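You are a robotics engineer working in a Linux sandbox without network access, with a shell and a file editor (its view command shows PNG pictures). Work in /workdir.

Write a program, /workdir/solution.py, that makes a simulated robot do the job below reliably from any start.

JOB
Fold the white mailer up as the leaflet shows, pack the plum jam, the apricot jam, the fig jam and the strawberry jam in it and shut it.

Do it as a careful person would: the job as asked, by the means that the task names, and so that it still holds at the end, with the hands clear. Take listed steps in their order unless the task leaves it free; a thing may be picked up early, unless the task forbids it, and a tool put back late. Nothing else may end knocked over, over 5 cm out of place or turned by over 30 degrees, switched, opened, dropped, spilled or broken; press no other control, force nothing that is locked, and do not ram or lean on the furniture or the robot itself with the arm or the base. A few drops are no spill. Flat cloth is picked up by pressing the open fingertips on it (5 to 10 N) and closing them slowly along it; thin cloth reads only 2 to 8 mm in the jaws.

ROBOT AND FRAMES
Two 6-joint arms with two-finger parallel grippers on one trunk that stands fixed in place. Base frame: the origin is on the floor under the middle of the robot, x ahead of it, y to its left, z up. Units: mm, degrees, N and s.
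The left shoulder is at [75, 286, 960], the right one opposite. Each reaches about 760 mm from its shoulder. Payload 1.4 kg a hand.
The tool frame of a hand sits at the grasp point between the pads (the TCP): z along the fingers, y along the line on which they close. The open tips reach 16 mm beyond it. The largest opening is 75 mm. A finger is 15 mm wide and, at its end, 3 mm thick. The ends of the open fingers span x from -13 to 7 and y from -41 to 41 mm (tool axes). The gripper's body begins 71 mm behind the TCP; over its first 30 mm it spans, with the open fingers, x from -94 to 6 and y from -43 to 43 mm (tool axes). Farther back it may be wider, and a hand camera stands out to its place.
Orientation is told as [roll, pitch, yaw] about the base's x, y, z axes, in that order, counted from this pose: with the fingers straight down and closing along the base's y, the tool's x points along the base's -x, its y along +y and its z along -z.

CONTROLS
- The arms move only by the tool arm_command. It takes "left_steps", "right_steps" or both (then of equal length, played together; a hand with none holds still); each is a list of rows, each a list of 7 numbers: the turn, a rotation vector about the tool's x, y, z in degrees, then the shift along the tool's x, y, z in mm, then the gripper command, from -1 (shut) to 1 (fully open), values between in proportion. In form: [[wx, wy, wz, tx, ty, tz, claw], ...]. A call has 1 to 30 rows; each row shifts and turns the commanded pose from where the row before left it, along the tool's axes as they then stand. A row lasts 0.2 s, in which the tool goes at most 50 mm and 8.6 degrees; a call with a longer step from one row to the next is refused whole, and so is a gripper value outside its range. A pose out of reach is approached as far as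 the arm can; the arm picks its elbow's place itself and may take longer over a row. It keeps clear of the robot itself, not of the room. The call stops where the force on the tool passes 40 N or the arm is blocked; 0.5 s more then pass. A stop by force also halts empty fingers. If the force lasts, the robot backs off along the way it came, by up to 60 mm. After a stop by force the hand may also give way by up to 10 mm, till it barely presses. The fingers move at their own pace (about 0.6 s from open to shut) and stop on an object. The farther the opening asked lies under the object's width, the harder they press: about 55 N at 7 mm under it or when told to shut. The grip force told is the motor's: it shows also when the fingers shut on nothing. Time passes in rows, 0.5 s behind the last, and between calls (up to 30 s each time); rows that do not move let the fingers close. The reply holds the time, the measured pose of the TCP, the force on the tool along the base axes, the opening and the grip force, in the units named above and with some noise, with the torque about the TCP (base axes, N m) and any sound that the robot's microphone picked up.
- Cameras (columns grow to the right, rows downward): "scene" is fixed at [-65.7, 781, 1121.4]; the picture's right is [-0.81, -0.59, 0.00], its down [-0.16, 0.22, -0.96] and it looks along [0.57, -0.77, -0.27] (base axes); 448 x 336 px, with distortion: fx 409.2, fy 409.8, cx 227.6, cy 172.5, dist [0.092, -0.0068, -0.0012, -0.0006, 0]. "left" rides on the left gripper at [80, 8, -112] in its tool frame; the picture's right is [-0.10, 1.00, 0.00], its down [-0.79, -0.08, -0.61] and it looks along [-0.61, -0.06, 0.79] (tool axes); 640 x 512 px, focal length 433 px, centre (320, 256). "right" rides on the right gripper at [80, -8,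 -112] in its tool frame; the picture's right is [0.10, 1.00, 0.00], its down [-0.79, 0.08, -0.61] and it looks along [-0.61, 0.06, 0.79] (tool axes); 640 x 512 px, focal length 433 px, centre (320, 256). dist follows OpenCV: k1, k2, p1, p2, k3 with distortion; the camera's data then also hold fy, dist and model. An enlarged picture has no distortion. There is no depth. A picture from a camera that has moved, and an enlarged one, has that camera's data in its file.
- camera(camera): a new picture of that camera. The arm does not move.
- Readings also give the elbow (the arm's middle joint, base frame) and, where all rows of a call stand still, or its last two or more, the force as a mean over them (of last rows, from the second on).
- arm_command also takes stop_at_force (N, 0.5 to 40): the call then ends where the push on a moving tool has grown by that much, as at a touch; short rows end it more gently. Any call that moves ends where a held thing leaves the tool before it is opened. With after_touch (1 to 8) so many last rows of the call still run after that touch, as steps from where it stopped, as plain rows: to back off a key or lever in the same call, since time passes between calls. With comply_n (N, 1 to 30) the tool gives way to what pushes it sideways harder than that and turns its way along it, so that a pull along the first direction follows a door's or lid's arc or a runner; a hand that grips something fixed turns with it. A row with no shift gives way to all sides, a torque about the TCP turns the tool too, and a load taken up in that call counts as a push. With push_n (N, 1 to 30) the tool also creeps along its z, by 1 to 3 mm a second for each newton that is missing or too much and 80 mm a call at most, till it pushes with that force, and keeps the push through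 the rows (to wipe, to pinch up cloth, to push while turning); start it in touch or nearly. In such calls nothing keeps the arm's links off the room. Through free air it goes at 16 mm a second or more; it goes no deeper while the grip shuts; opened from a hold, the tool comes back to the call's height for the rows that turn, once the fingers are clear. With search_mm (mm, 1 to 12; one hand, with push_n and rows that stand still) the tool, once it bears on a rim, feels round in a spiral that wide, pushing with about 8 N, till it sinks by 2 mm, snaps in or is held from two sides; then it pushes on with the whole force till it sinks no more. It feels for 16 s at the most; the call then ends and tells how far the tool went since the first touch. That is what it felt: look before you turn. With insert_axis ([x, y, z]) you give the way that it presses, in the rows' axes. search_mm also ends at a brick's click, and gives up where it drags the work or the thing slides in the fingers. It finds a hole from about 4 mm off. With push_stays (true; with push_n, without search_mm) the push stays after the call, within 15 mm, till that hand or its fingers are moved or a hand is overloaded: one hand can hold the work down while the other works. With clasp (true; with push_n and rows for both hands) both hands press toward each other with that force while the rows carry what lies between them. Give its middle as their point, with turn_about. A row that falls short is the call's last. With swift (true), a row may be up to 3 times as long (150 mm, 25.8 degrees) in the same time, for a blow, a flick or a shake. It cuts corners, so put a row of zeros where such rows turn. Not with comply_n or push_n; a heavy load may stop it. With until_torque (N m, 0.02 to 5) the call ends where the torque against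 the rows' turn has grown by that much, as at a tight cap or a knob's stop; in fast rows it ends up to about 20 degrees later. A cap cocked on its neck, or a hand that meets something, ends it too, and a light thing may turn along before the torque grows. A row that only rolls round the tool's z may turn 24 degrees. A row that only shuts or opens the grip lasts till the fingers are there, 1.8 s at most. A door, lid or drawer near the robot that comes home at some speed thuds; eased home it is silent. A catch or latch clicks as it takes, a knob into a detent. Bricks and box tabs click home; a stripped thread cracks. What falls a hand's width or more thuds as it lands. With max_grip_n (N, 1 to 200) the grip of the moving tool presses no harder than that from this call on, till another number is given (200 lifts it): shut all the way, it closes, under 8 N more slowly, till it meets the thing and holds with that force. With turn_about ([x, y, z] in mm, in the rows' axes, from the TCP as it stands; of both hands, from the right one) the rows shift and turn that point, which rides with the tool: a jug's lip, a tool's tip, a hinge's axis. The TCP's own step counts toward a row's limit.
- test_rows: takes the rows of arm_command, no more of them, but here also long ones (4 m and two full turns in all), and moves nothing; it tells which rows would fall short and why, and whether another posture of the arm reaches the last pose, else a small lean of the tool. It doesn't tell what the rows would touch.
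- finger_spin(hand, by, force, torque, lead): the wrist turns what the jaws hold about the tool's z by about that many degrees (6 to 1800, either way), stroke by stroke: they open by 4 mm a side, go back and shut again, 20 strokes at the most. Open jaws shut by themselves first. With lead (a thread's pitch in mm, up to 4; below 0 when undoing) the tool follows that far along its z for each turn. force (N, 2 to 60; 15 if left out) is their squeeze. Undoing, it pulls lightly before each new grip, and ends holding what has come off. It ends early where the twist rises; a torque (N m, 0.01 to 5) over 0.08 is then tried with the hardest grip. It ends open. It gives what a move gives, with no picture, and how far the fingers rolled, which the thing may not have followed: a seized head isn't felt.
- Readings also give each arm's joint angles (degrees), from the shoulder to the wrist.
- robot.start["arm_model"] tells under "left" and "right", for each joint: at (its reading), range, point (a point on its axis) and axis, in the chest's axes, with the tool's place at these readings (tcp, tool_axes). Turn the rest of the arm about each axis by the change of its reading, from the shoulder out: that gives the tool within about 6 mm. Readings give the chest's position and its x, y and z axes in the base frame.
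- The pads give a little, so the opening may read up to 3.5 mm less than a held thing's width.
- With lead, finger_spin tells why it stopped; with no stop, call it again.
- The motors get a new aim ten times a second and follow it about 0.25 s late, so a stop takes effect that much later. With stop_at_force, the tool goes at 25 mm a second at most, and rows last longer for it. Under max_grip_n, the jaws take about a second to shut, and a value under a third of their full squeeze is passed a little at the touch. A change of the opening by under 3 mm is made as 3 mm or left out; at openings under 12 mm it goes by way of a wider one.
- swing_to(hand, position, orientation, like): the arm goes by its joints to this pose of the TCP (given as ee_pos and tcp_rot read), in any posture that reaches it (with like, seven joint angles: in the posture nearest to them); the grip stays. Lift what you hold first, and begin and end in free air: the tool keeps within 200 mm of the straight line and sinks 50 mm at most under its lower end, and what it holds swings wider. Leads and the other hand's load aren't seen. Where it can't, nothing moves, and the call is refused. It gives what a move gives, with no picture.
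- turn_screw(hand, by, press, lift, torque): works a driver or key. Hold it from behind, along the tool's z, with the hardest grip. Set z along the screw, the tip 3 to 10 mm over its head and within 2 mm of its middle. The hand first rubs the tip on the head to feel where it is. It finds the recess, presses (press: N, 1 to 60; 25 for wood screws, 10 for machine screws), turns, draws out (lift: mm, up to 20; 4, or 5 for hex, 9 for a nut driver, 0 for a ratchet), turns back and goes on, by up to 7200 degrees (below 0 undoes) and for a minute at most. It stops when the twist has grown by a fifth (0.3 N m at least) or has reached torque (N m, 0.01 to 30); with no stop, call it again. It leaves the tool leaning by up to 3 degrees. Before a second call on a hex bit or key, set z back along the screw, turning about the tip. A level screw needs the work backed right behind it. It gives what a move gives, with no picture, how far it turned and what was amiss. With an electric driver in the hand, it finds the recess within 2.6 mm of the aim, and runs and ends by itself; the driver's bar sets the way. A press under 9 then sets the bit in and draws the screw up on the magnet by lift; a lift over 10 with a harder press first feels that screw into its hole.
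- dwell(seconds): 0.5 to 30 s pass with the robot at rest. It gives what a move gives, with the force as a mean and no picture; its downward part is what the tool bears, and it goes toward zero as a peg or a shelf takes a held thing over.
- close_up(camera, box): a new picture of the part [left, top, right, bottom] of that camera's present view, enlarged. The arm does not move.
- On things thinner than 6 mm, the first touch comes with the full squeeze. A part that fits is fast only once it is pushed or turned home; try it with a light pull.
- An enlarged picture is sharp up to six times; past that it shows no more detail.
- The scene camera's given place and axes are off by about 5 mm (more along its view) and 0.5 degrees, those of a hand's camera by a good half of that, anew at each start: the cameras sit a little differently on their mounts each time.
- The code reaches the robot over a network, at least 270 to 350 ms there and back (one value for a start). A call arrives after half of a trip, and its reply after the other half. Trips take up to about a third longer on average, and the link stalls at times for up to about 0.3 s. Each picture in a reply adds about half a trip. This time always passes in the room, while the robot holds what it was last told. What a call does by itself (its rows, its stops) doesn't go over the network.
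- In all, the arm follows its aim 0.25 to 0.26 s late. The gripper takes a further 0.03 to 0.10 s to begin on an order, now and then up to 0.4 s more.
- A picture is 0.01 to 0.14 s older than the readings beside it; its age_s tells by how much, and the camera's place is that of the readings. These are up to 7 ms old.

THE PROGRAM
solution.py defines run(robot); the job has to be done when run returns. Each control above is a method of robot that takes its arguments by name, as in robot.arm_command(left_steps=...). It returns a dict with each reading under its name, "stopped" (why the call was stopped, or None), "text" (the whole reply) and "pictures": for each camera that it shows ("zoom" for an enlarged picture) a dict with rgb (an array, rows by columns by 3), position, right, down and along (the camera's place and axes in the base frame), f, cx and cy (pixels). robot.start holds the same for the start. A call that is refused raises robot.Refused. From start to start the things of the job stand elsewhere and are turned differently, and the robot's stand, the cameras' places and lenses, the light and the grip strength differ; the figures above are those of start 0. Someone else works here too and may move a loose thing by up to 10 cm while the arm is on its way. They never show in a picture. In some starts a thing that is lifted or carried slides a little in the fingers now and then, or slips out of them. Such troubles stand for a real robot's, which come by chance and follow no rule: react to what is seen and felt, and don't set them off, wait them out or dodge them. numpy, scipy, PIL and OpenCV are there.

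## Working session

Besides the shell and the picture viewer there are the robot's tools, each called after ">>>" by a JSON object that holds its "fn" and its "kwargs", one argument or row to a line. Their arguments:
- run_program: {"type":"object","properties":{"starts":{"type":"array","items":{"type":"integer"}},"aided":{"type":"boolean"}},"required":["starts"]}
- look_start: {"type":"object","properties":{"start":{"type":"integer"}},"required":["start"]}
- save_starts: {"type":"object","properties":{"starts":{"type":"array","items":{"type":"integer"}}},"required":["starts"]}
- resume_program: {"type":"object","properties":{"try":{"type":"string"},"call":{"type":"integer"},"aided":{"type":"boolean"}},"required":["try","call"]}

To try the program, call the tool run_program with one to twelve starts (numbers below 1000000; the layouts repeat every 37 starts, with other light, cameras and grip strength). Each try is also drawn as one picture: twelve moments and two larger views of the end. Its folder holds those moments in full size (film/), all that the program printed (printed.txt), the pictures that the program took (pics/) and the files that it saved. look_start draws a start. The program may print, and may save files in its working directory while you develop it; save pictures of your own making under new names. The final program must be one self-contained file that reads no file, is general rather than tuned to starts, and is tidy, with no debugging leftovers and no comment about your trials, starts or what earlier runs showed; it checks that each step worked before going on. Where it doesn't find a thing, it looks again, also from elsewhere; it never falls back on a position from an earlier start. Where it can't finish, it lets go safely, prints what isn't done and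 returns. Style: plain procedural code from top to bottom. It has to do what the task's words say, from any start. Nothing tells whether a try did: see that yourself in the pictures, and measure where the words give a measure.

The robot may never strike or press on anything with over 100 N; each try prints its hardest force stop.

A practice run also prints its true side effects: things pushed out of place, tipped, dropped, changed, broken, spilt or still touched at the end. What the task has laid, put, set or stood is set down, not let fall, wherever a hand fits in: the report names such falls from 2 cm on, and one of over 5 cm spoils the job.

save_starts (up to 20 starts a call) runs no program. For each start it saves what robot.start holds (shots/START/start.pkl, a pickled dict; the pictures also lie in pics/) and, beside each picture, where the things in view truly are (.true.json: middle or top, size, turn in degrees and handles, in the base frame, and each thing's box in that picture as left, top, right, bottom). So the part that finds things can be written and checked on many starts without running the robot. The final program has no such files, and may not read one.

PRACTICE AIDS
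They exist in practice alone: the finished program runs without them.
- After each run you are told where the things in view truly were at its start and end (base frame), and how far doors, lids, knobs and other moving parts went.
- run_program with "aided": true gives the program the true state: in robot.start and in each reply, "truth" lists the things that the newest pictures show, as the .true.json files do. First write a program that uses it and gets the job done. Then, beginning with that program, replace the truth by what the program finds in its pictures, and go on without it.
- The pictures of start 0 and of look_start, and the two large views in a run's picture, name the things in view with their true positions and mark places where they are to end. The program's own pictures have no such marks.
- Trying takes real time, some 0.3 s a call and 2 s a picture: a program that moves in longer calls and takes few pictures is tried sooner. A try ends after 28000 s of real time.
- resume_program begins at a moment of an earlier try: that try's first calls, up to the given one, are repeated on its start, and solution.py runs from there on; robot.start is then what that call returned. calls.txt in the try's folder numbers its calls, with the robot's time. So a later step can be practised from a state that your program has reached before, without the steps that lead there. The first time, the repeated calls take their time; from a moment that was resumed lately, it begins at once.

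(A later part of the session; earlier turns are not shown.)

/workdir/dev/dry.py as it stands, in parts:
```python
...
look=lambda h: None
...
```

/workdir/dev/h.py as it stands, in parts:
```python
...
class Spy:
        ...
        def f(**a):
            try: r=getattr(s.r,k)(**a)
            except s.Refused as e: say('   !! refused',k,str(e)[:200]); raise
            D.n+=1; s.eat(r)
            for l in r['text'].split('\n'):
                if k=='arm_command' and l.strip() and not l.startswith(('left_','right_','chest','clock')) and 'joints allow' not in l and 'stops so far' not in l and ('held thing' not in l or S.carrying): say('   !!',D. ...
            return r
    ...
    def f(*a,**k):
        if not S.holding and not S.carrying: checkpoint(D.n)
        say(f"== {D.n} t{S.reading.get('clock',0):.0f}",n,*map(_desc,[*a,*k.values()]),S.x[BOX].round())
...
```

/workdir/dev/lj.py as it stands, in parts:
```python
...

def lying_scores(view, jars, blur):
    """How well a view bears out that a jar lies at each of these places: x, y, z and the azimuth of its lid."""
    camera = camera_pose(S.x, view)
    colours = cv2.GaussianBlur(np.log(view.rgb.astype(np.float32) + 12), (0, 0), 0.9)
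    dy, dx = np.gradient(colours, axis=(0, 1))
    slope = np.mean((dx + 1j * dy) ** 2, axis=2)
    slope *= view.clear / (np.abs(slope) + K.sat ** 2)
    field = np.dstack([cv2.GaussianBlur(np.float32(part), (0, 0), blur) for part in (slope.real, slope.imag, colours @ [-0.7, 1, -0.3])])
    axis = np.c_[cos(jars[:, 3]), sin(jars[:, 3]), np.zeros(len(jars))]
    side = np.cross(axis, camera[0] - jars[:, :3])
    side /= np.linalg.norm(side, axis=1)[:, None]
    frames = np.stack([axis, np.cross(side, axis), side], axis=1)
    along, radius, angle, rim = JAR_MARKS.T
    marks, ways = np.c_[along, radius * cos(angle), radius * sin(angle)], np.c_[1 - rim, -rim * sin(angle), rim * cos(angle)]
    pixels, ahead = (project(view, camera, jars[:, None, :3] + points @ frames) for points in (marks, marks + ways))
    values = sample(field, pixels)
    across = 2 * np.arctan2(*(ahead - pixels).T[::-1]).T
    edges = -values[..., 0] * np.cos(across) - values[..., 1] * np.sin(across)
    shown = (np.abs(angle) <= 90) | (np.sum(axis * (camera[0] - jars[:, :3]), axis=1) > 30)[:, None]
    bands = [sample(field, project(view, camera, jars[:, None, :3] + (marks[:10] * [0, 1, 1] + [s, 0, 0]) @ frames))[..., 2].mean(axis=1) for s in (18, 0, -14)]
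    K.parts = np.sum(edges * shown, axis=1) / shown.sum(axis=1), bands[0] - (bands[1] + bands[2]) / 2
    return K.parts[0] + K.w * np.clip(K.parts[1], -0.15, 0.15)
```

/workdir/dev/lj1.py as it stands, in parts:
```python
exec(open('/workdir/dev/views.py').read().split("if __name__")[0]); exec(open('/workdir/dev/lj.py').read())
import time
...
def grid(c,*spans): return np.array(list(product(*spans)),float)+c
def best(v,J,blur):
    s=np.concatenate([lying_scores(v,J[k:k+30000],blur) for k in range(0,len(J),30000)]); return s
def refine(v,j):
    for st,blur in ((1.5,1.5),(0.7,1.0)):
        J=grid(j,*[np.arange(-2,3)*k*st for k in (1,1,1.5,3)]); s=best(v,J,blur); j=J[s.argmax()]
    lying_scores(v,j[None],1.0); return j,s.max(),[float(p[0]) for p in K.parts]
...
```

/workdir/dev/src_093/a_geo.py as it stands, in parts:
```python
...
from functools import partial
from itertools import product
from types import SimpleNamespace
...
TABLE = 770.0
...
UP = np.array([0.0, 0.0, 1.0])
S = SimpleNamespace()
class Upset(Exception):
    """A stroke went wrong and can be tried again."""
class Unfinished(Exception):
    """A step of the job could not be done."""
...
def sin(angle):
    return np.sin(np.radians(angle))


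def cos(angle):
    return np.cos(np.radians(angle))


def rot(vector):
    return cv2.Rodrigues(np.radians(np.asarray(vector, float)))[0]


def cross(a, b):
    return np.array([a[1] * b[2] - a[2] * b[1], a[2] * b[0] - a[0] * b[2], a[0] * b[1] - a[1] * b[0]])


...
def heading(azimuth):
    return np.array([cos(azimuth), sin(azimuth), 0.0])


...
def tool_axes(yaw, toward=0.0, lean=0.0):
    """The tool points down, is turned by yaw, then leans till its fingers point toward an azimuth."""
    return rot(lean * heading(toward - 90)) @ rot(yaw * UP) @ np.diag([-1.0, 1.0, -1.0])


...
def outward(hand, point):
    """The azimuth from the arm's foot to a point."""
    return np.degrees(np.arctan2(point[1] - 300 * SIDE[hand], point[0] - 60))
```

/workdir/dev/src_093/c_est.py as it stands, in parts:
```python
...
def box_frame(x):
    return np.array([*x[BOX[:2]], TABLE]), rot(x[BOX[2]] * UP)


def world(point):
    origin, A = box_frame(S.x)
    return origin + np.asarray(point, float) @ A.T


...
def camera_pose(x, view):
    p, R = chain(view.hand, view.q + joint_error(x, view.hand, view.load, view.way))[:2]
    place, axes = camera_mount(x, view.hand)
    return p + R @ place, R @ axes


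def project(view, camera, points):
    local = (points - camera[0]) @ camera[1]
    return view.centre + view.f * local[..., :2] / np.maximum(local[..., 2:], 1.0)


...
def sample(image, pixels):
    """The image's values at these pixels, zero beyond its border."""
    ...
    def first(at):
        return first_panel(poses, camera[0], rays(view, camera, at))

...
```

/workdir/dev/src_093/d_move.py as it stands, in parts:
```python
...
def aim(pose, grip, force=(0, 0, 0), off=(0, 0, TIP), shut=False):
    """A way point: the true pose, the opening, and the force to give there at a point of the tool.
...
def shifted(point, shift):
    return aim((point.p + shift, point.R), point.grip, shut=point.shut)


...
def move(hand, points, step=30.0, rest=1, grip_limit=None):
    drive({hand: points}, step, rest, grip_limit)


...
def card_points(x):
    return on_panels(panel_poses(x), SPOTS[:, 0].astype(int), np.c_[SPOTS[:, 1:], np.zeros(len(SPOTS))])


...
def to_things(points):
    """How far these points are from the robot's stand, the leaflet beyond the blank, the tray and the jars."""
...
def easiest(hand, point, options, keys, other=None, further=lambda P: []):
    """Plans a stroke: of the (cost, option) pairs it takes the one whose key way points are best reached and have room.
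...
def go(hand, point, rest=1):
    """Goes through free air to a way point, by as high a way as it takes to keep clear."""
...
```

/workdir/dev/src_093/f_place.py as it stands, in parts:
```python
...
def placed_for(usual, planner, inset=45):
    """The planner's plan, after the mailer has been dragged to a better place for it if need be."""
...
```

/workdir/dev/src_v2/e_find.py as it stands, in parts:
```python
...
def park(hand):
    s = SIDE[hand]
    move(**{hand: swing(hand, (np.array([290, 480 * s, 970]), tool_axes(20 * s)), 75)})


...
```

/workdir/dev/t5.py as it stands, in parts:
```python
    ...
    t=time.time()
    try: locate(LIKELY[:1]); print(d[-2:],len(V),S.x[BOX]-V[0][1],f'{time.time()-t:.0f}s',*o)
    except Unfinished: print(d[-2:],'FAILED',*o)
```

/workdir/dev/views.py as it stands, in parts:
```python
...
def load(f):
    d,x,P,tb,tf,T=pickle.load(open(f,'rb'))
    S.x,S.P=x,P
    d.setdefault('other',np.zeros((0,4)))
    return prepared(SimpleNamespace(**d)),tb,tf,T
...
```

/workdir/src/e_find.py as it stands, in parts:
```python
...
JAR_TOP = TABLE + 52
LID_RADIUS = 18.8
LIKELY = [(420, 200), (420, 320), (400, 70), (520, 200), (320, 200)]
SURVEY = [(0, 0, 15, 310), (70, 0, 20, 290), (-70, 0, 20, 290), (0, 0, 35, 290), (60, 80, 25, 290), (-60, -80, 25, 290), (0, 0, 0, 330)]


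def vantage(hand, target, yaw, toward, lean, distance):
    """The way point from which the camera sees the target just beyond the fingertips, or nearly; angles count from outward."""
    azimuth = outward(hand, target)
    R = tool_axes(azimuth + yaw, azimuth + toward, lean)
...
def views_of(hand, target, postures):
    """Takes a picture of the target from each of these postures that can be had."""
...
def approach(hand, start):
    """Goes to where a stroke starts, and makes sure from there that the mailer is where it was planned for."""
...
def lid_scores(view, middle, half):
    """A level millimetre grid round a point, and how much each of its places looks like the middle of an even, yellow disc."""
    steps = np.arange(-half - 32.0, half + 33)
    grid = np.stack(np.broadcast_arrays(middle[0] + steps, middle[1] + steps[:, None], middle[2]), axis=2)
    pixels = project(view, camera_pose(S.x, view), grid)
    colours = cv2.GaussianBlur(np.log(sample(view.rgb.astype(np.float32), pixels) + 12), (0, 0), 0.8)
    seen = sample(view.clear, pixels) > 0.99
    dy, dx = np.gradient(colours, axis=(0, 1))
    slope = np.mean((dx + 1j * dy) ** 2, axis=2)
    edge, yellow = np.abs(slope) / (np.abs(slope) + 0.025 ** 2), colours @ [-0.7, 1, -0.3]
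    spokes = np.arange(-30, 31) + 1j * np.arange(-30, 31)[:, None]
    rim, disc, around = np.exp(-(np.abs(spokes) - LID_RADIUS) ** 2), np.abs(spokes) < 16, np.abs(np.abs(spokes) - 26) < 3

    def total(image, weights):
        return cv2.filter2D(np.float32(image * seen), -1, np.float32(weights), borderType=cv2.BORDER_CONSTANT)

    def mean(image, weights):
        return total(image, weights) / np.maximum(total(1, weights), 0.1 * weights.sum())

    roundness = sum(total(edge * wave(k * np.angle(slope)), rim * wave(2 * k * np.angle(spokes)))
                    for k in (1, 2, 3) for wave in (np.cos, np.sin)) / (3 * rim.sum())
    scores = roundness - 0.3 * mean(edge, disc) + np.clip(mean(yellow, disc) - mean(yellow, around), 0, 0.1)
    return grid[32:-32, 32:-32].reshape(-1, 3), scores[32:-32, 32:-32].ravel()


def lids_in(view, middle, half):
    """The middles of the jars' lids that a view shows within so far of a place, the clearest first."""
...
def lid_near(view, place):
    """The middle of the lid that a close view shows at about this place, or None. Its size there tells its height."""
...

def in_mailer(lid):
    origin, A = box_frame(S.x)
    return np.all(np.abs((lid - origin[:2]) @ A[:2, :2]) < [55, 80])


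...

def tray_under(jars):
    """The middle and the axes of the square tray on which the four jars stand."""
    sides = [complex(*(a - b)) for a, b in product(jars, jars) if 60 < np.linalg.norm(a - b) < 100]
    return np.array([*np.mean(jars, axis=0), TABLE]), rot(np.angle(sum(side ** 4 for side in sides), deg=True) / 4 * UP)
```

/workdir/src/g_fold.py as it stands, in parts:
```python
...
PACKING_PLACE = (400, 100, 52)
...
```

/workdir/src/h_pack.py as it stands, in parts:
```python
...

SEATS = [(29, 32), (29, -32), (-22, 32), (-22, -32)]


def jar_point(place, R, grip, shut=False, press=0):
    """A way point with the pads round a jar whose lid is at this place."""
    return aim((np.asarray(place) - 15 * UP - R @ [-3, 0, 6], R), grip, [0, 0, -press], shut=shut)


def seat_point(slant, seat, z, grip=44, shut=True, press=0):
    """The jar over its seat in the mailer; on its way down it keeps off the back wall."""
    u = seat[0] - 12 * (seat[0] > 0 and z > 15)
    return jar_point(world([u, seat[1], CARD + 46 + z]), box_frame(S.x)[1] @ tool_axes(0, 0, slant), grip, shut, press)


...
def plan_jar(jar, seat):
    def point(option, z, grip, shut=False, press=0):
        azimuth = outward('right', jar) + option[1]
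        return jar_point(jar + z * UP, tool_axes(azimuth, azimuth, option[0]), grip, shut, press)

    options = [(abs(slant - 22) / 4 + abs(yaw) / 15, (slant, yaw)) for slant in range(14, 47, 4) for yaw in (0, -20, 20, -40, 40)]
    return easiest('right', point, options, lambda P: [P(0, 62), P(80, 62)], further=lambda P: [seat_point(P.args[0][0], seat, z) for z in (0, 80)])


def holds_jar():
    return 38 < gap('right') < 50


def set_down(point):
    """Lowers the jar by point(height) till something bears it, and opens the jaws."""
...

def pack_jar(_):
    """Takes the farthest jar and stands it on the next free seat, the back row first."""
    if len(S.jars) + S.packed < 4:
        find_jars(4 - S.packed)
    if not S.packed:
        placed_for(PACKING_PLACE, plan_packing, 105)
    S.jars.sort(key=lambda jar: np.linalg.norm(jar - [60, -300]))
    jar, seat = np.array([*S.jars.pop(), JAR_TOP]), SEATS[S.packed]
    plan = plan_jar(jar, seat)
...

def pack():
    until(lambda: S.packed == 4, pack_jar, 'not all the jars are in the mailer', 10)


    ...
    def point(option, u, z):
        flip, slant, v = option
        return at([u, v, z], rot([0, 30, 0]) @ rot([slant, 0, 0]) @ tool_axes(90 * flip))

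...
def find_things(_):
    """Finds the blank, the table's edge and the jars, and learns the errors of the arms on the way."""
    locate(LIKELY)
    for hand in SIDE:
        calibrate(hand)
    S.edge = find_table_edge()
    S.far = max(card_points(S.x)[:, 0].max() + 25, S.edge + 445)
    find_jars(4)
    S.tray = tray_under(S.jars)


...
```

View /workdir/pics/m.png

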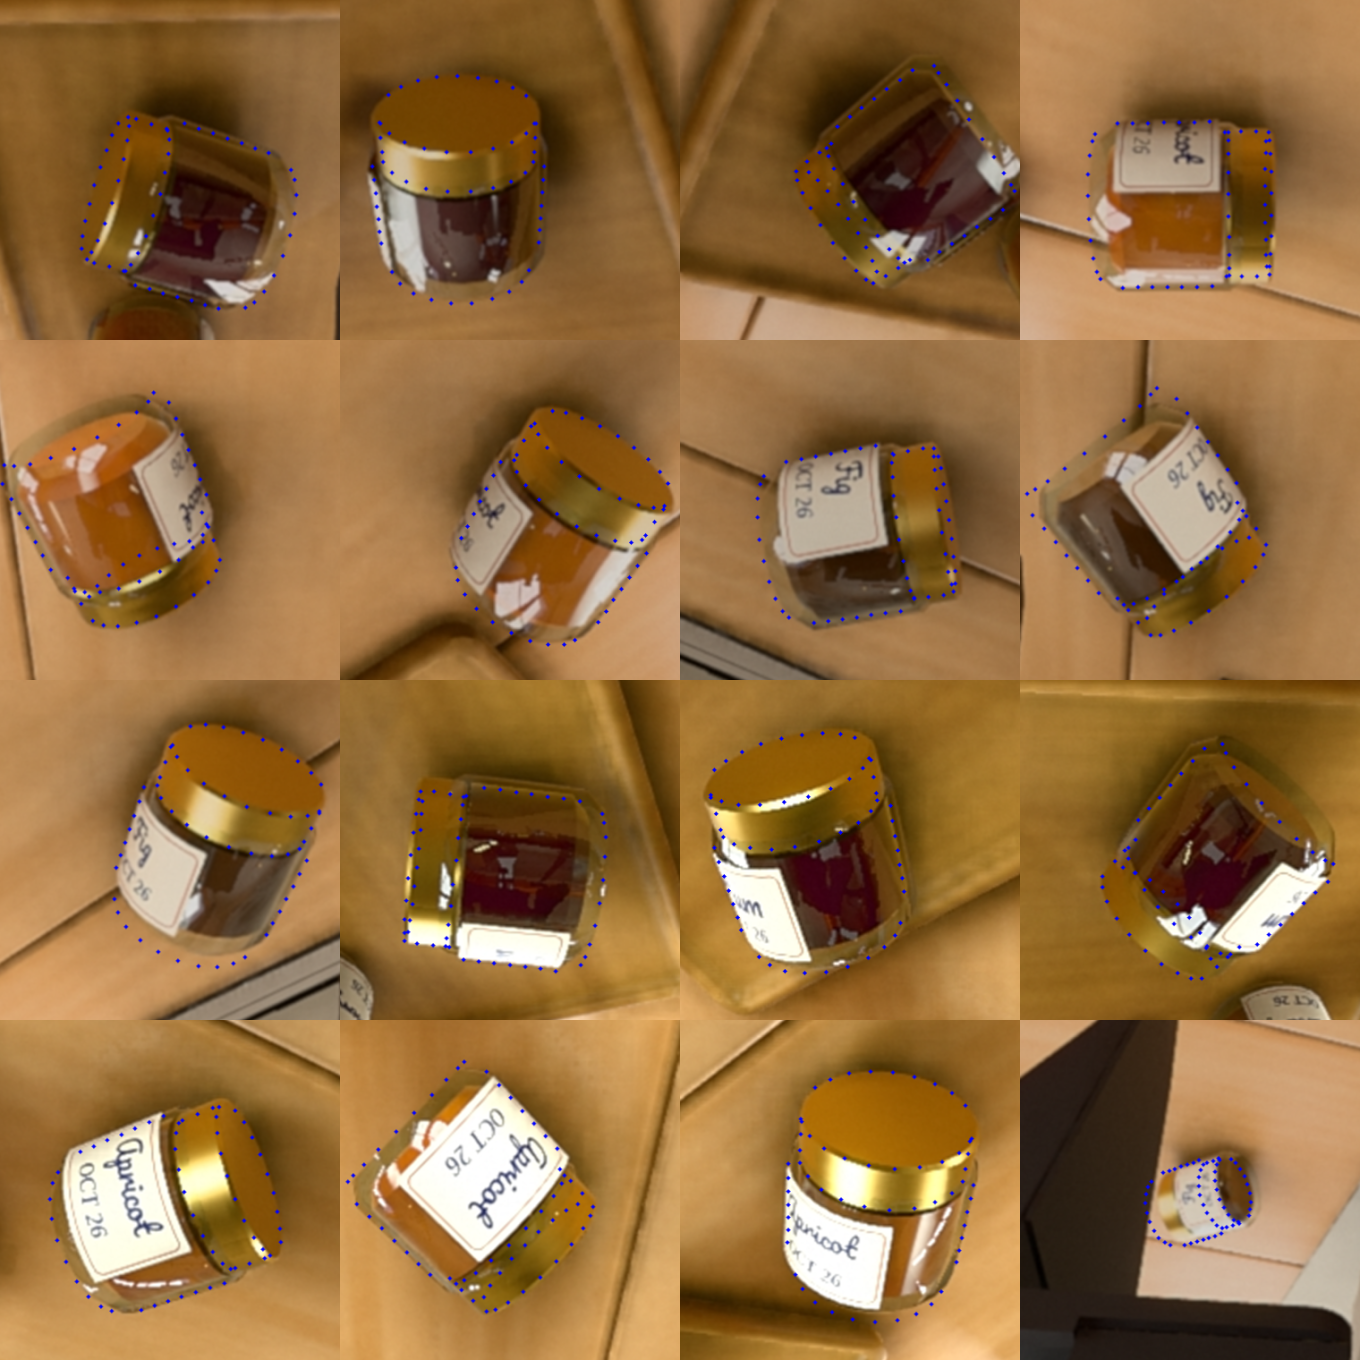

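```bash
cd /workdir && cat > dev/lj2.py <<'E'
exec(open('/workdir/dev/lj1.py').read().split("if __name__")[0])
from multiprocessing import Pool
def scan(f):
    v,tb,tf,T=load(f)
    if v.hand!='right': return
    cam=camera_pose(S.x,v)
    if cam[0][2]<TABLE+200: return
    J={n:t for n,t in T.items() if n.endswith(' jam') and 'goal' not in n}
    P=grid([0,0,794],np.arange(250,760,4),np.arange(-560,200,4),[0]); P=P[(sample(v.clear,project(v,cam,P)[None])[0]>.99)&(np.linalg.norm(P-cam[0],axis=1)<430)]
    if not len(P): return
    t=time.time(); G=np.c_[np.repeat(P,18,axis=0),np.tile(np.arange(0,360,20),len(P))]; s=best(v,G,2.0); out=[]
    for k in range(4):
        j=G[s.argmax()]; sc=s.max(); s[np.linalg.norm(G[:,:2]-j[:2],axis=1)<40]=0
        j,sc2,p=refine(v,j)
        near=min([(np.linalg.norm(np.array(t['centre'][:2])-j[:2]),t['tilt']>45) for t in J.values()],default=(999,0))
        kind=('LYING' if near[1] else 'stand') if near[0]<32 else 'box' if cdist([j[:3]],card_points(S.x)).min()<45 else 'none'
        out.append(f'{kind}{j[:2].round().astype(int).tolist()} {sc:.2f}/{sc2:.2f}')
    vis=[n[:3] for n,t in J.items() if t['tilt']>45 and cdist([t['centre'][:2]],P[:,:2]).min()<4]
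    return f'{f[5:]} {vis} '+' | '.join(out)+f' {time.time()-t:.0f}s'
fs=[f for f in sorted(glob.glob('runs/097_start149/v*.pkl')) if 89<=int(f[-7:-4])<=103]+[f for f in sorted(glob.glob('runs/097_start160/v*.pkl')) if 86<=int(f[-7:-4])<=100]+[f for f in sorted(glob.glob('runs/093_start149/v*.pkl')) if int(f[-7:-4])>=449]
with Pool(8) as p:
    for r in p.map(scan,fs):
        if r: print(r)
E
OMP_NUM_THREADS=1 python3 dev/lj2.py; nproc
```

```text
2Traceback (most recent call last):
  File "/workdir/dev/lj2.py", line 1, in <module>
    exec(open('/workdir/dev/lj1.py').read().split("if __name__")[0])
    ~~~~^^^^^^^^^^^^^^^^^^^^^^^^^^^^^^^^^^^^^^^^^^^^^^^^^^^^^^^^^^^^
  File "<string>", line 1
    exec(open('/workdir/dev/views.py').read().split("
                                                    ^
SyntaxError: unterminated string literal (detected at line 1)
```

```bash
cd /workdir && sed -i '1s/.*/exec(open("\/workdir\/dev\/lj1.py").read().rsplit("if __name__",1)[0])/; s/Pool(8)/Pool(2)/' dev/lj2.py && OMP_NUM_THREADS=1 python3 dev/lj2.py | sed 's/_start//; s/.pkl//'
```

```text
097149/v089 [] stand[485, -382] 0.40/0.48 | box[400, -15] 0.35/0.41 | none[573, -124] 0.29/0.34 | box[350, -93] 0.28/0.33 2s
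097149/v091 ['apr', 'fig'] LYING[552, -80] 0.50/0.62 | LYING[338, -210] 0.48/0.55 | none[580, -118] 0.35/0.39 | box[361, -93] 0.32/0.38 2s
097149/v093 ['plu'] LYING[397, -367] 0.40/0.53 | LYING[530, -100] 0.33/0.43 | none[484, -278] 0.33/0.37 | stand[474, -389] 0.27/0.34 2s
097149/v095 ['plu', 'apr'] LYING[400, -369] 0.47/0.56 | LYING[335, -215] 0.46/0.60 | stand[478, -389] 0.34/0.43 | none[480, -344] 0.28/0.34 1s
097149/v097 ['fig'] LYING[550, -74] 0.46/0.61 | none[484, -268] 0.31/0.37 | box[493, 0] 0.25/0.30 | none[401, -220] 0.25/0.32 2s
097149/v099 ['fig'] LYING[552, -78] 0.48/0.69 | box[364, -88] 0.31/0.40 | none[579, -112] 0.29/0.38 | none[365, -135] 0.28/0.39 2s
097149/v101 [] stand[482, -381] 0.42/0.51 | none[400, -230] 0.34/0.45 | none[489, -273] 0.31/0.37 | box[350, -93] 0.29/0.33 2s
097149/v103 [] none[594, -102] 0.31/0.36 | none[667, -77] 0.26/0.30 | none[582, -148] 0.24/0.31 | none[468, -59] 0.23/0.28 1s
097160/v086 ['plu', 'apr'] LYING[432, -266] 0.44/0.58 | LYING[413, -160] 0.43/0.62 | none[463, -211] 0.38/0.43 | stand[525, -326] 0.34/0.42 2s
097160/v088 ['plu', 'apr'] LYING[418, -168] 0.53/0.63 | LYING[432, -257] 0.41/0.51 | none[403, -216] 0.35/0.39 | box[378, -101] 0.28/0.35 2s
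097160/v090 ['plu', 'apr'] LYING[412, -166] 0.52/0.70 | LYING[427, -259] 0.44/0.55 | none[453, -231] 0.34/0.39 | none[390, -222] 0.33/0.39 2s
097160/v092 ['plu'] LYING[431, -270] 0.47/0.70 | box[364, -120] 0.30/0.37 | none[431, -392] 0.29/0.39 | stand[514, -323] 0.29/0.41 2s
097160/v094 ['plu', 'apr'] LYING[416, -158] 0.44/0.61 | LYING[432, -262] 0.35/0.52 | none[460, -219] 0.30/0.37 | none[388, -202] 0.30/0.36 2s
097160/v096 [] none[654, -69] 0.29/0.33 | none[405, -77] 0.29/0.33 | box[536, -54] 0.26/0.34 | none[690, -50] 0.26/0.34 2s
097160/v098 ['plu', 'apr'] LYING[414, -161] 0.43/0.64 | LYING[422, -253] 0.40/0.47 | none[466, -214] 0.39/0.45 | none[394, -214] 0.33/0.39 2s
097160/v100 [] none[664, -67] 0.29/0.33 | none[478, -229] 0.26/0.36 | none[647, -104] 0.25/0.29 | none[691, -250] 0.24/0.26 2s
093149/v451 [] none[391, -29] 0.31/0.36 | box[421, 13] 0.31/0.40 | none[454, -234] 0.27/0.31 | none[487, -236] 0.26/0.28 2s
093149/v453 [] none[482, -276] 0.34/0.40 | stand[392, -299] 0.28/0.35 | none[388, -480] 0.27/0.31 | none[396, -239] 0.25/0.32 2s
093149/v455 [] box[322, 93] 0.33/0.39 | none[485, -276] 0.31/0.35 | none[345, -4] 0.24/0.30 | none[439, -272] 0.24/0.28 2s
093149/v457 [] none[483, -396] 0.37/0.42 | none[486, -272] 0.34/0.39 | none[398, -234] 0.31/0.40 | none[389, -39] 0.30/0.35 2s
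093149/v459 [] stand[443, 108] 0.45/0.58 | box[462, 76] 0.38/0.44 | box[499, 58] 0.31/0.34 | stand[388, 148] 0.26/0.34 2s
093149/v461 ['fig'] LYING[666, -230] 0.38/0.51 | none[489, -286] 0.28/0.32 | none[570, -150] 0.27/0.34 | none[573, -112] 0.25/0.29 2s
093149/v463 [] none[471, -411] 0.32/0.38 | stand[399, -299] 0.31/0.39 | none[361, -349] 0.29/0.31 | none[478, -288] 0.26/0.31 2s
093149/v465 [] box[528, 83] 0.33/0.40 | stand[446, 102] 0.27/0.40 | none[659, -42] 0.27/0.34 | box[476, 66] 0.26/0.36 1s
093149/v467 ['fig'] LYING[670, -229] 0.40/0.50 | none[671, -64] 0.26/0.32 | none[579, -150] 0.24/0.29 | none[662, -185] 0.23/0.28 1s
093149/v469 [] stand[395, 148] 0.46/0.57 | stand[448, 114] 0.45/0.53 | box[471, 77] 0.28/0.33 | box[399, -17] 0.26/0.31 1s
093149/v471 [] stand[404, -299] 0.32/0.43 | none[654, -86] 0.29/0.38 | none[403, -222] 0.29/0.36 | none[489, -267] 0.26/0.36 1s
093149/v473 [] none[364, -381] 0.35/0.41 | none[466, -390] 0.34/0.41 | none[482, -274] 0.34/0.39 | none[366, -340] 0.27/0.32 2s
093149/v475 [] none[490, -272] 0.33/0.39 | stand[470, 98] 0.29/0.31 | box[518, 78] 0.28/0.33 | none[569, 152] 0.26/0.31 2s
093149/v477 ['fig'] LYING[680, -226] 0.41/0.52 | none[540, -384] 0.34/0.44 | none[650, -88] 0.30/0.37 | none[500, -276] 0.30/0.35 2s
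093149/v479 [] stand[410, 160] 0.44/0.52 | stand[447, 114] 0.41/0.48 | box[447, 70] 0.36/0.42 | box[396, 192] 0.25/0.30 2s
```

```bash
cd /workdir && cp -r src dev/src_098 && python3 - <<'E'
import re
p='src/e_find.py'; s=open(p).read()
a=s.index('def in_mailer(lid):'); b=s.index('def tray_under(jars):')
s=s[:a]+'''def packed_jars():
    return [world([*seat, 0])[:2] for seat in SEATS[:S.packed]]


def find_jars():
    """Looks over the right half of the table till it has seen all the jars standing that are not packed; gives its views."""
    park('left')
    S.jars, views = [], []
    for posture in ((0, 0, 0, 300), (50, 0, 15, 300), (-50, 0, 15, 300), (0, 0, 30, 300)):
        for place in ((500, -200), (450, -320), (500, -70), (600, -200), (420, 20)):
            for view in views_of('right', np.array([*place, JAR_TOP]), [posture]):
                views.append(view)
                for lid in lids_in(view, place, 270):
                    if all(np.linalg.norm(lid - jar) > 32 for jar in S.jars + packed_jars()):
                        S.jars.append(lid)
                if len(S.jars) + S.packed >= 4:
                    return views
    return views


'''+s[b:].rstrip()+'''


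def lying_scores(view, jars, blur):
    """How well a view bears out that a jar lies at each of these places: x, y, z and the azimuth of its lid."""
    camera = camera_pose(S.x, view)
    colours = cv2.GaussianBlur(np.log(view.rgb.astype(np.float32) + 12), (0, 0), 0.9)
    dy, dx = np.gradient(colours, axis=(0, 1))
    slope = np.mean((dx + 1j * dy) ** 2, axis=2)
    slope *= view.clear / (np.abs(slope) + 0.02 ** 2)
    field = cv2.GaussianBlur(np.float32(np.dstack([slope.real, slope.imag, colours @ YELLOW])), (0, 0), blur)
    along, radius, angle, rim = JAR_MARKS.T
    marks, ways = np.c_[along, radius * cos(angle), radius * sin(angle)], np.c_[1 - rim, -rim * sin(angle), rim * cos(angle)]
    bands = [np.c_[np.full(10, height), marks[:10, 1:]] for height in (18, 0, -14)]
    scores = []
    for some in np.array_split(jars, len(jars) // 20000 + 1):
        axis, to_eye = np.c_[cos(some[:, 3]), sin(some[:, 3]), np.zeros(len(some))], camera[0] - some[:, :3]
        side = np.cross(axis, to_eye)
        side /= np.linalg.norm(side, axis=1)[:, None]
        axes = np.stack([axis, np.cross(side, axis), side], axis=1)
        pixels, ahead, *rings = (project(view, camera, some[:, None, :3] + points @ axes) for points in (marks, marks + ways, *bands))
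        values, way = sample(field, pixels), 2 * np.arctan2(*(ahead - pixels).T[::-1]).T
        edges = -values[..., 0] * np.cos(way) - values[..., 1] * np.sin(way)
        shown = (np.abs(angle) <= 90) | (np.sum(axis * to_eye, axis=1) > 30)[:, None]
        lid, waist, foot = (sample(field, ring)[..., 2].mean(axis=1) for ring in rings)
        scores.append(np.average(edges, axis=1, weights=shown) + np.clip(lid - (waist + foot) / 2, -0.15, 0.15) / 2)
    return np.concatenate(scores)


def lying_near(view, jar, half, turn):
    """The score and the place of the lying jar that fits a view best within so many mm and degrees of this one."""
    stages = [([np.arange(-half, half + 1, 3)] * 2 + [[0], np.arange(-turn, turn + 1, 15)], 2.5)]
    stages += [(np.outer([1, 1, 1.5, 3], step * np.arange(-2, 3)), blur) for step, blur in ((1.5, 1.5), (0.7, 1.0))]
    for steps, blur in stages:
        jars = jar + np.array(list(product(*steps)))
        scores = lying_scores(view, jars, blur)
        jar = jars[scores.argmax()]
    return scores.max(), jar


def find_fallen_jar(views):
    """The place of a jar that lies on its side. What looks most like one in these views is looked at closely."""
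    places = np.array(list(product(np.arange(S.edge, 760, 4), np.arange(-560, 260, 4), [TABLE + 24])))
    places = places[cdist(places[:, :2], [(0, 0), *S.jars, *packed_jars()]).min(axis=1) > 36]
    suspects = []
    for view in views:
        camera = camera_pose(S.x, view)
        seen = (sample(view.clear, project(view, camera, places.reshape(1, -1, 3)[:, :32000]))[0] > 0.99)
        jars = np.array([(*place, azimuth) for place in places[seen] for azimuth in range(0, 360, 20)])
        suspects.append(lying_near(view, jars[lying_scores(view, jars, 2.0).argmax()], 0, 0))
    suspects.sort(key=lambda pair: -pair[0])
    suspects = [jar for k, (_, jar) in enumerate(suspects) if all(np.linalg.norm((jar - other)[:2]) > 30 for _, other in suspects[:k])]
    for jar in suspects[:4]:
        postures = [(yaw, 0, lean, 210) for lean in (20, 35) for yaw in (0, 60, -60)]
        fits = [lying_near(view, jar, 30, 180) for view in islice(views_of('right', jar[:3], postures), 3)]
        if sum(score > 0.48 for score, _ in fits) >= 2:
            return max(fits, key=lambda pair: pair[0])[1]
    raise Unfinished('a jar was not found')
'''
s=s.replace('''LID_RADIUS = 18.8
''','''LID_RADIUS = 18.8
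YELLOW = np.array([-0.7, 1, -0.3])
# Marks on a jar's outline: how far toward the lid, the radius, the angle from the side that faces the eye, and whether on a rim.
JAR_MARKS = np.array([(*ring, angle, 1) for ring in ((23, LID_RADIUS), (12.8, 19), (-21, 19.5)) for angle in range(-72, 73, 16)]
                     + [(23, LID_RADIUS, angle, 1) for angle in range(116, 245, 16)]
                     + [(along, 21.5 if along < 10 else LID_RADIUS, angle, 0) for along in range(-16, 21, 4) for angle in (-90, 90)])
SEATS = [(29, 32), (29, -32), (-22, 32), (-22, -32)]
''').replace('colours @ [-0.7, 1, -0.3]','colours @ YELLOW')
s=s.replace('''        seen = (sample(view.clear, project(view, camera, places.reshape(1, -1, 3)[:, :32000]))[0] > 0.99)
''','''        seen = (sample(view.clear, project(view, camera, places)) > 0.99) & (np.linalg.norm(places - camera[0], axis=1) < 450)
''')
open(p,'w').write(s)
p='src/a_geo.py'; s=open(p).read(); s=s.replace('from itertools import product','from itertools import islice, product'); open(p,'w').write(s)
p='src/h_pack.py'; s=open(p).read()
s=s.replace('''SEATS = [(29, 32), (29, -32), (-22, 32), (-22, -32)]


''','')
s=s.replace('''def jar_point(place, R, grip, shut=False, press=0):
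    """A way point with the pads round a jar whose lid is at this place."""
    return aim((np.asarray(place) - 15 * UP - R @ [-3, 0, 6], R), grip, [0, 0, -press], shut=shut)


def seat_point(slant, seat, z, grip=44, shut=True, press=0):''','''def jar_point(place, R, grip, shut):
    """A way point with the pads round this point of a jar's axis."""
    return aim((place - R @ [-3, 0, 6], R), grip, shut=shut)


def seat_point(slant, seat, z, grip=44, shut=True):''')
s=s.replace("CARD + 46 + z]), box_frame(S.x)[1] @ tool_axes(0, 0, slant), grip, shut, press)","CARD + 31 + z]), box_frame(S.x)[1] @ tool_axes(0, 0, slant), grip, shut)")
s=s.replace('''    def point(option, z, grip, shut=False, press=0):
        azimuth = outward('right', jar) + option[1]
        return jar_point(jar + z * UP, tool_axes(azimuth, azimuth, option[0]), grip, shut, press)''','''    def point(option, z, grip=44, shut=True):
        azimuth = outward('right', jar) + option[1]
        return jar_point(jar + (z - 15) * UP, tool_axes(azimuth, azimuth, option[0]), grip, shut)''')
s=s.replace("lambda P: [P(0, 62), P(80, 62)], further=lambda P: [seat_point(P.args[0][0], seat, z) for z in (0, 80)])","lambda P: [P(0, 62), P(80, 62)],\n                   further=lambda P: [seat_point(P.args[0][0], seat, z) for z in (0, 80)])")
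a=s.index('def pack_jar(_):'); b=s.index('def pack():')
s=s[:a]+'''def carry(source, target, travel):
    """Takes the jar at source(0) and, after travel, sets it down at target(0); if that fails it puts the jar back."""
    move('right', [source(45, 62, False), source(0, 62, False)], 15, 1, 200)
    move('right', [source(0)], 15, 3, 35)
    if not holds_jar():
        raise Upset('the jaws missed the jar')
    S.carrying = True
    try:
        move('right', [source(80)], 15, 0)
        travel()
        if not holds_jar():
            raise Upset('the jar has slipped out')
        move('right', [target(70), target(16)], 12, 0)
        set_down(target)
    except Upset:
        if S.carrying and holds_jar():
            move('right', [shifted(S.aim['right'], UP * max(source(80).p[2] - S.aim['right'].p[2], 0))], 15)
            go('right', source(80))
            set_down(source)
        raise
    finally:
        S.carrying = False


def free_spot():
    """A bare place on the table that is handy for the right arm."""
    spots = np.array(list(product(np.arange(S.edge + 60, 600, 15), np.arange(min(S.tray[0][1], -250), 40, 15), [TABLE])))
    gaps = np.minimum(to_things(spots), cdist(spots, card_points(S.x)).min(axis=1) - 30)
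    return spots[np.argmax(np.minimum(gaps, 75) - np.abs(np.linalg.norm(spots[:, :2] - [60, -300], axis=1) - 400) / 5)]


def stand_up(jar):
    """Grips a lying jar aslant from its lid's end and stands it on a free spot.

    Where the hand cannot get at that end, it lays the jar on the spot with the lid turned toward the arm.
    """
    spot = free_spot()

    def lying(azimuth):
        return rot(azimuth * UP) @ rot([0, 90, 0])

    def source(option, z, grip=44, shut=True):
        flip, slant, roll, _ = option
        R = lying(jar[3]) @ rot(roll * UP) @ tool_axes(flip, 0, slant)
        return jar_point(jar[:3] + 3 * heading(jar[3]) + (z + 2) * UP, R, grip, shut)

    def target(option, z, grip=44, shut=True):
        flip, slant, _, turn = option
        azimuth = outward('right', spot) + turn
        axes, height = (rot(azimuth * UP), 26) if slant < 60 else (lying(azimuth + 180), 24)
        return jar_point(spot + (height + z) * UP, axes @ tool_axes(flip, 0, slant), grip, shut)

    options = [(10 * (slant > 60) + abs(roll) / 15 + abs(turn) / 45, (flip, slant, roll, turn)) for flip in (0, 180)
               for slant in (42, 48, 54, 70, 90, 110, 128) for roll in range(-45, 46, 15) for turn in range(-90, 91, 30)]
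    plan = easiest('right', source, options, lambda P: [P(0, 62), P(80, 62), target(P.args[0], 0), target(P.args[0], 80)])
    if plan.score <= -15:
        raise Unfinished('a fallen jar cannot be reached')
    go('right', shifted(plan.point(35, 75, False), -45 * plan.point(0).R[:, 2]), rest=2)
    score, seen = lying_near(look('right'), jar, 15, 15)
    if score > 0.4:
        jar[:] = seen
    carry(plan.point, partial(target, plan.option), lambda: go('right', target(plan.option, 80)))


def gather_jars():
    """Finds the jars that are not packed yet, and stands up one that has fallen over."""
    for _ in range(4):
        views = find_jars()
        if len(S.jars) + S.packed >= 4:
            return
        stand_up(find_fallen_jar(views))
    raise Unfinished('a fallen jar cannot be stood up')


def pack_jar(_):
    """Takes the farthest jar and stands it on the next free seat, the back row first."""
    if len(S.jars) + S.packed < 4:
        gather_jars()
    if not S.packed:
        placed_for(PACKING_PLACE, plan_packing, 105)
    S.jars.sort(key=lambda jar: np.linalg.norm(jar - [60, -300]))
    jar, seat = np.array([*S.jars.pop(), JAR_TOP]), SEATS[S.packed]
    plan = plan_jar(jar, seat)
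    over_seat = partial(seat_point, plan.option[0], seat)
    park('left')
    go('right', plan.point(60, 75, False), rest=2)
    lid = lid_near(look('right'), jar)
    if lid is None:
        raise Upset('the jar is no longer there')
    jar[:] = lid
    carry(plan.point, over_seat, lambda: approach('right', lambda: over_seat(80)))
    if not lids_in(look('right'), world([*seat, 0]), 22):
        raise Upset('the jar does not stand on its seat')
    S.packed += 1


'''+s[b:]
s=s.replace('''    find_jars(4)
    S.tray''','''    find_jars()
    if len(S.jars) < 4:
        raise Upset('not all the jars were seen')
    S.tray''')
open(p,'w').write(s)
E
grep -n "PACKING_PLACE\|_PLACE =" src/*.py; cat dev/dry.py; cat dev/j.py; tail -30 runs/093_start149/log.txt | cut -c1-200; ls runs/093_start149/cp_4*
```

```text
src/g_fold.py:275:PACKING_PLACE = (400, 100, 52)
src/g_fold.py:475:    plan = placed_for(PACKING_PLACE, lambda: plan_square(s), 105)
src/h_pack.py:126:        placed_for(PACKING_PLACE, plan_packing, 105)
"""dry run on the layouts against a fake robot that goes where it is told"""
import sys,os,time,numpy as np
sys.path.insert(0,'/workdir/dev')
from layouts import L
from scipy.spatial.transform import Rotation as Ro
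src=open('/workdir/solution.py').read(); os.chdir('/tmp'); exec(src)
LOG=open('/dev/null','w') if not os.environ.get('V') else sys.stdout
st=checkpoint=lambda *a,**k: None
class Fake:
    Refused=KeyError
    def __init__(s):
        s.start=dict(text='',pictures=dict(scene={}),left_ee_pos=[266,68,984],right_ee_pos=[238,-486,983])
        for h in SIDE: s.start.update({h+'_tcp_rot':[0,0,0],h+'_finger_gap':75,h+'_contact_force':[0,0,0],h+'_ft_torque':[0,0,0],h+'_finger_force':8})
        s.t=0
    def arm_command(s,**k):
        s.t+=1.1+.2*max([len(v) for v in k.values() if isinstance(v,list)]+[0])
        r=dict(s.start,stopped=None,text='click',clock=s.t)
        for h in SIDE:
            a=S.aim[h]; r[h+'_ee_pos']=a.p; r[h+'_tcp_rot']=Ro.from_matrix(a.R@tool_axes(0)).as_euler('xyz',degrees=True); r[h+'_finger_gap']=a.grip
        return r
    swing_to=arm_command
look=lambda h: None
def see(v):
    for n,k in FOLD.items(): expect(k,fold(n),0)
    return True
lids_in=lambda v,m,*a,**k: [np.array(m[:2],float)]
def look_round():
    l=L[K]; S.x[BOX]=l['box']; c=card_points(S.x)[:,0]; S.edge=EDGE.get(K,c.min()+float(os.environ.get('E',30))); S.far=max(c.max()+25,S.edge+445); S.jars=list(l['jars'].values()); S.tray=tray_under(S.jars)
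EDGE={0: 236, 1: 186, 2: 286, 3: 286, 4: 336, 5: 286, 6: 286, 7: 236, 8: 336, 9: 286, 10: 236, 11: 286, 12: 186, 13: 336, 14: 186, 15: 236, 16: 336, 17: 336, 18: 186, 19: 236, 20: 336, 21: 336, 22: 336, 23: 286, 24: 236, 25: 236, 26: 236, 27: 336, 28: 336, 29: 286, 30: 336, 31: 336, 32: 336, 33: 286, 34: 286, 35: 286, 36: 286}
OUT=[]
def note(n):
    def f(*a,**k):
        p=[x for x in a if isinstance(x,SimpleNamespace)]
        if n in('drag','slide'): OUT.append('>'+'s'*(n=='slide')+','.join(f'{v:.0f}' for v in a[0]))
        elif n=='recover': OUT.append('RECOVER')
        elif p and p[0].score<5: OUT.append(f"{n[:6]}{p[0].hand[0]}{nm(a[1]) if len(a)>1 else ''}:{p[0].score:.0f}")
    return f
check_lid=lambda: None
for n in 'slide drag lift_flap fold_flap press_flap hold_down grip_wall fold_ear roll_over recover'.split(): _wrap(n,note(n))
_wrap('plan_jar',None,lambda r,*a: r.score<5 and OUT.append(f'jar:{r.score:.0f}'))
_wrap('shut_lid',lambda *a: OUT.append(f'lid:{plan_lid().score:.0f}'),lambda *a: expect(FOLD['lid'],90,0))
def _dr(ways,step=30,*a,**k):
    W={h:between(S.aim[h],p,step) for h,p in ways.items()}
    for h,P in W.items():
        o=OTHER[h]
        for i,p in enumerate(P[::2]):
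            b=bulks(h,[p]); ob=bulks(o,[W[o][min(2*i,len(W[o])-1)] if o in W else S.aim[o]])
            d=(cdist(b[:,:3],ob[:,:3])-b[:,3:]-ob[:,3]).min(); t=(to_things(b[:,:3])-b[:,3]).min()
            if d<34 or t<-3:
                OUT.append(f"[{[f.name for f in traceback.extract_stack() if f.name not in('g','<lambda>','_dr','move','stroke')][-1]} {h[0]} {'hands' if d<34 else 'thing'}]") if True else 0; break
_wrap('drive',_dr)
for K in map(int,sys.argv[1:] if __name__=='__main__' else []):
    OUT.clear(); t=time.time(); f=Fake(); run(f)
    print(K,f'e{S.edge:.0f} f{S.far:.0f} t{f.t:.0f} cpu{time.time()-t:.0f}',*[o for i,o in enumerate(OUT) if i==0 or o!=OUT[i-1] or o[0]=='>'],flush=True)
BATCHES=['093']
def job():
    D.zlog=400
    P, start = plan_lid().point, 90 + fold('lid')
    approach('left', lambda: P(start, 122, 40, 0, 9, -60)); say('est lid',fold('lid'),fold('back'),tfolds()['back'])
    move('left', [P(start, 122, 40, 0, 9, 24), P(start, 112, 40, 0, ahead=24)], 15)
    move('left', [P(angle, 112, 40, ahead=24) for angle in np.linspace(start, 50, 5)], 12)
    doubt(FOLD['lid'], 50)
    first=120
    swung = [P(angle, 93, tilt) for angle, tilt in ((60, 38), (75, 32), (90, 27), (105, 26), (116, 32)) if angle > start - 15]
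    move('left', swung + [P(first, 74, tuck=52)], 11)
    for angle, radius, tuck in [(120, 72, 70), (121, 70, 90), (123, 68, 110), (126, 66, 126), (130, 66, 136), (135, 66, 136), (140, 66, 136), (145, 66, 135), (150, 66, 134), (158, 66, 122)]:
        say(angle,radius,tuck); move('left', [P(angle, radius, tuck=tuck)], 6, 1)
    move('left', [P(163, 70, -17, 3, grip=51), P(167, 77, -10, 4, grip=61)], 6, 0)
    move('left', [P(170, 85, -8, 4), P(175, 92, -8, 6)], 8, 2)
    move('left', [P(181, 95, -8, 12)], 8, 3)
    for p in [P(180, 95, -8, 0, 3),P(180, 95, -8, 0, 10), P(180, 95, -8, 0, 40), P(180, 95, 0, 0, 115)]: move('left',[p], 12, 2)
    say(plan_lid().option)
  lids 435 [447. 110.] true [442. 105. 796.] [ 386. -306.  799.] [ 377. -385.  799.] [389. 145. 796.]
== 435 t1146 pack_jar 2 [403. 108.  51.]
  . 437  r [-386. -302.   87.] F [ 1. -0. -0.] g 75.0 0 wL=88 lid=-76 tuck=64 B[396.  99.  51.]
  lids 438 [ 391. -383.] true [442. 105. 796.] [ 386. -306.  799.] [ 377. -385.  799.] [389. 145. 796.]
  . 439  r [-391. -300.   27.] F [-0. -1.  1.] g 62.0 0 wL=88 lid=-76 tuck=64 B[396.  99.  51.]
  . 440  r [-391. -301.   27.] F [ 0.  1. -1.] g 43.6 34 wL=88 lid=-76 tuck=64 B[396.  99.  51.]
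  . 441  r [-390. -301.  108.] F [ 1.  0. -2.] g 43.6 34 wL=88 lid=-76 tuck=64 B[396.  99.  51.]
   !! 442 stopped in row 7 (right hand): the held thing left the tool; the commanded pose is now the measured one
   !! UPSET 442 the arm was stopped in ['pack_jar', 'approach', 'go', 'move', 'drive']
== 442 t1164 recover [403. 108.  51.]
  fit 448 l [0.76]  moved [2. 0. 0.] off [8. 8. 1.]
== 448 t1176 pack_jar 3 [404. 107.  52.]
== 448 t1176 find_jars 2 [404. 107.  52.]
  lids 451 [ 399. -300.] true [442. 105. 796.] [ 384. -305.  799.] [ 667. -239.  793.] [389. 145. 796.]
  lids 453 [ 397. -300.] true [442. 105. 796.] [ 384. -305.  799.] [ 667. -239.  793.] [389. 145. 796.]
  lids 455 [388. 135.] true [442. 105. 796.] [ 384. -305.  799.] [ 667. -239.  793.] [389. 145. 796.]
  lids 457 [ 398. -300.] true [442. 105. 796.] [ 384. -305.  799.] [ 667. -239.  793.] [389. 145. 796.]
  lids 459 [439. 102.] [386. 137.] true [442. 105. 796.] [ 384. -305.  799.] [ 667. -239.  793.] [389. 145. 796.]
  lids 461 true [442. 105. 796.] [ 384. -305.  799.] [ 667. -239.  793.] [389. 145. 796.]
  lids 463 [ 397. -305.] true [442. 105. 796.] [ 384. -305.  799.] [ 667. -239.  793.] [389. 145. 796.]
  lids 465 [447.  92.] true [442. 105. 796.] [ 384. -305.  799.] [ 667. -239.  793.] [389. 145. 796.]
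  lids 467 true [442. 105. 796.] [ 384. -305.  799.] [ 667. -239.  793.] [389. 145. 796.]
  lids 469 [445. 100.] [394. 136.] true [442. 105. 796.] [ 384. -305.  799.] [ 667. -239.  793.] [389. 145. 796.]
  lids 471 [ 401. -298.] true [442. 105. 796.] [ 384. -305.  799.] [ 667. -239.  793.] [389. 145. 796.]
  lids 473 [ 399. -300.] true [442. 105. 796.] [ 384. -305.  799.] [ 667. -239.  793.] [389. 145. 796.]
  lids 475 true [442. 105. 796.] [ 384. -305.  799.] [ 667. -239.  793.] [389. 145. 796.]
  lids 477 true [442. 105. 796.] [ 384. -305.  799.] [ 667. -239.  793.] [389. 145. 796.]
  lids 479 [390. 147.] [442. 110.] true [442. 105. 796.] [ 384. -305.  799.] [ 667. -239.  793.] [389. 145. 796.]
   !! UNFINISHED 479 only 1 of 2 jars were found
== end 479 1238.7  B[396.  99.  51.]
runs/093_start149/cp_400.pkl
runs/093_start149/cp_417.pkl
runs/093_start149/cp_435.pkl
runs/093_start149/cp_442.pkl
runs/093_start149/cp_448.pkl
```

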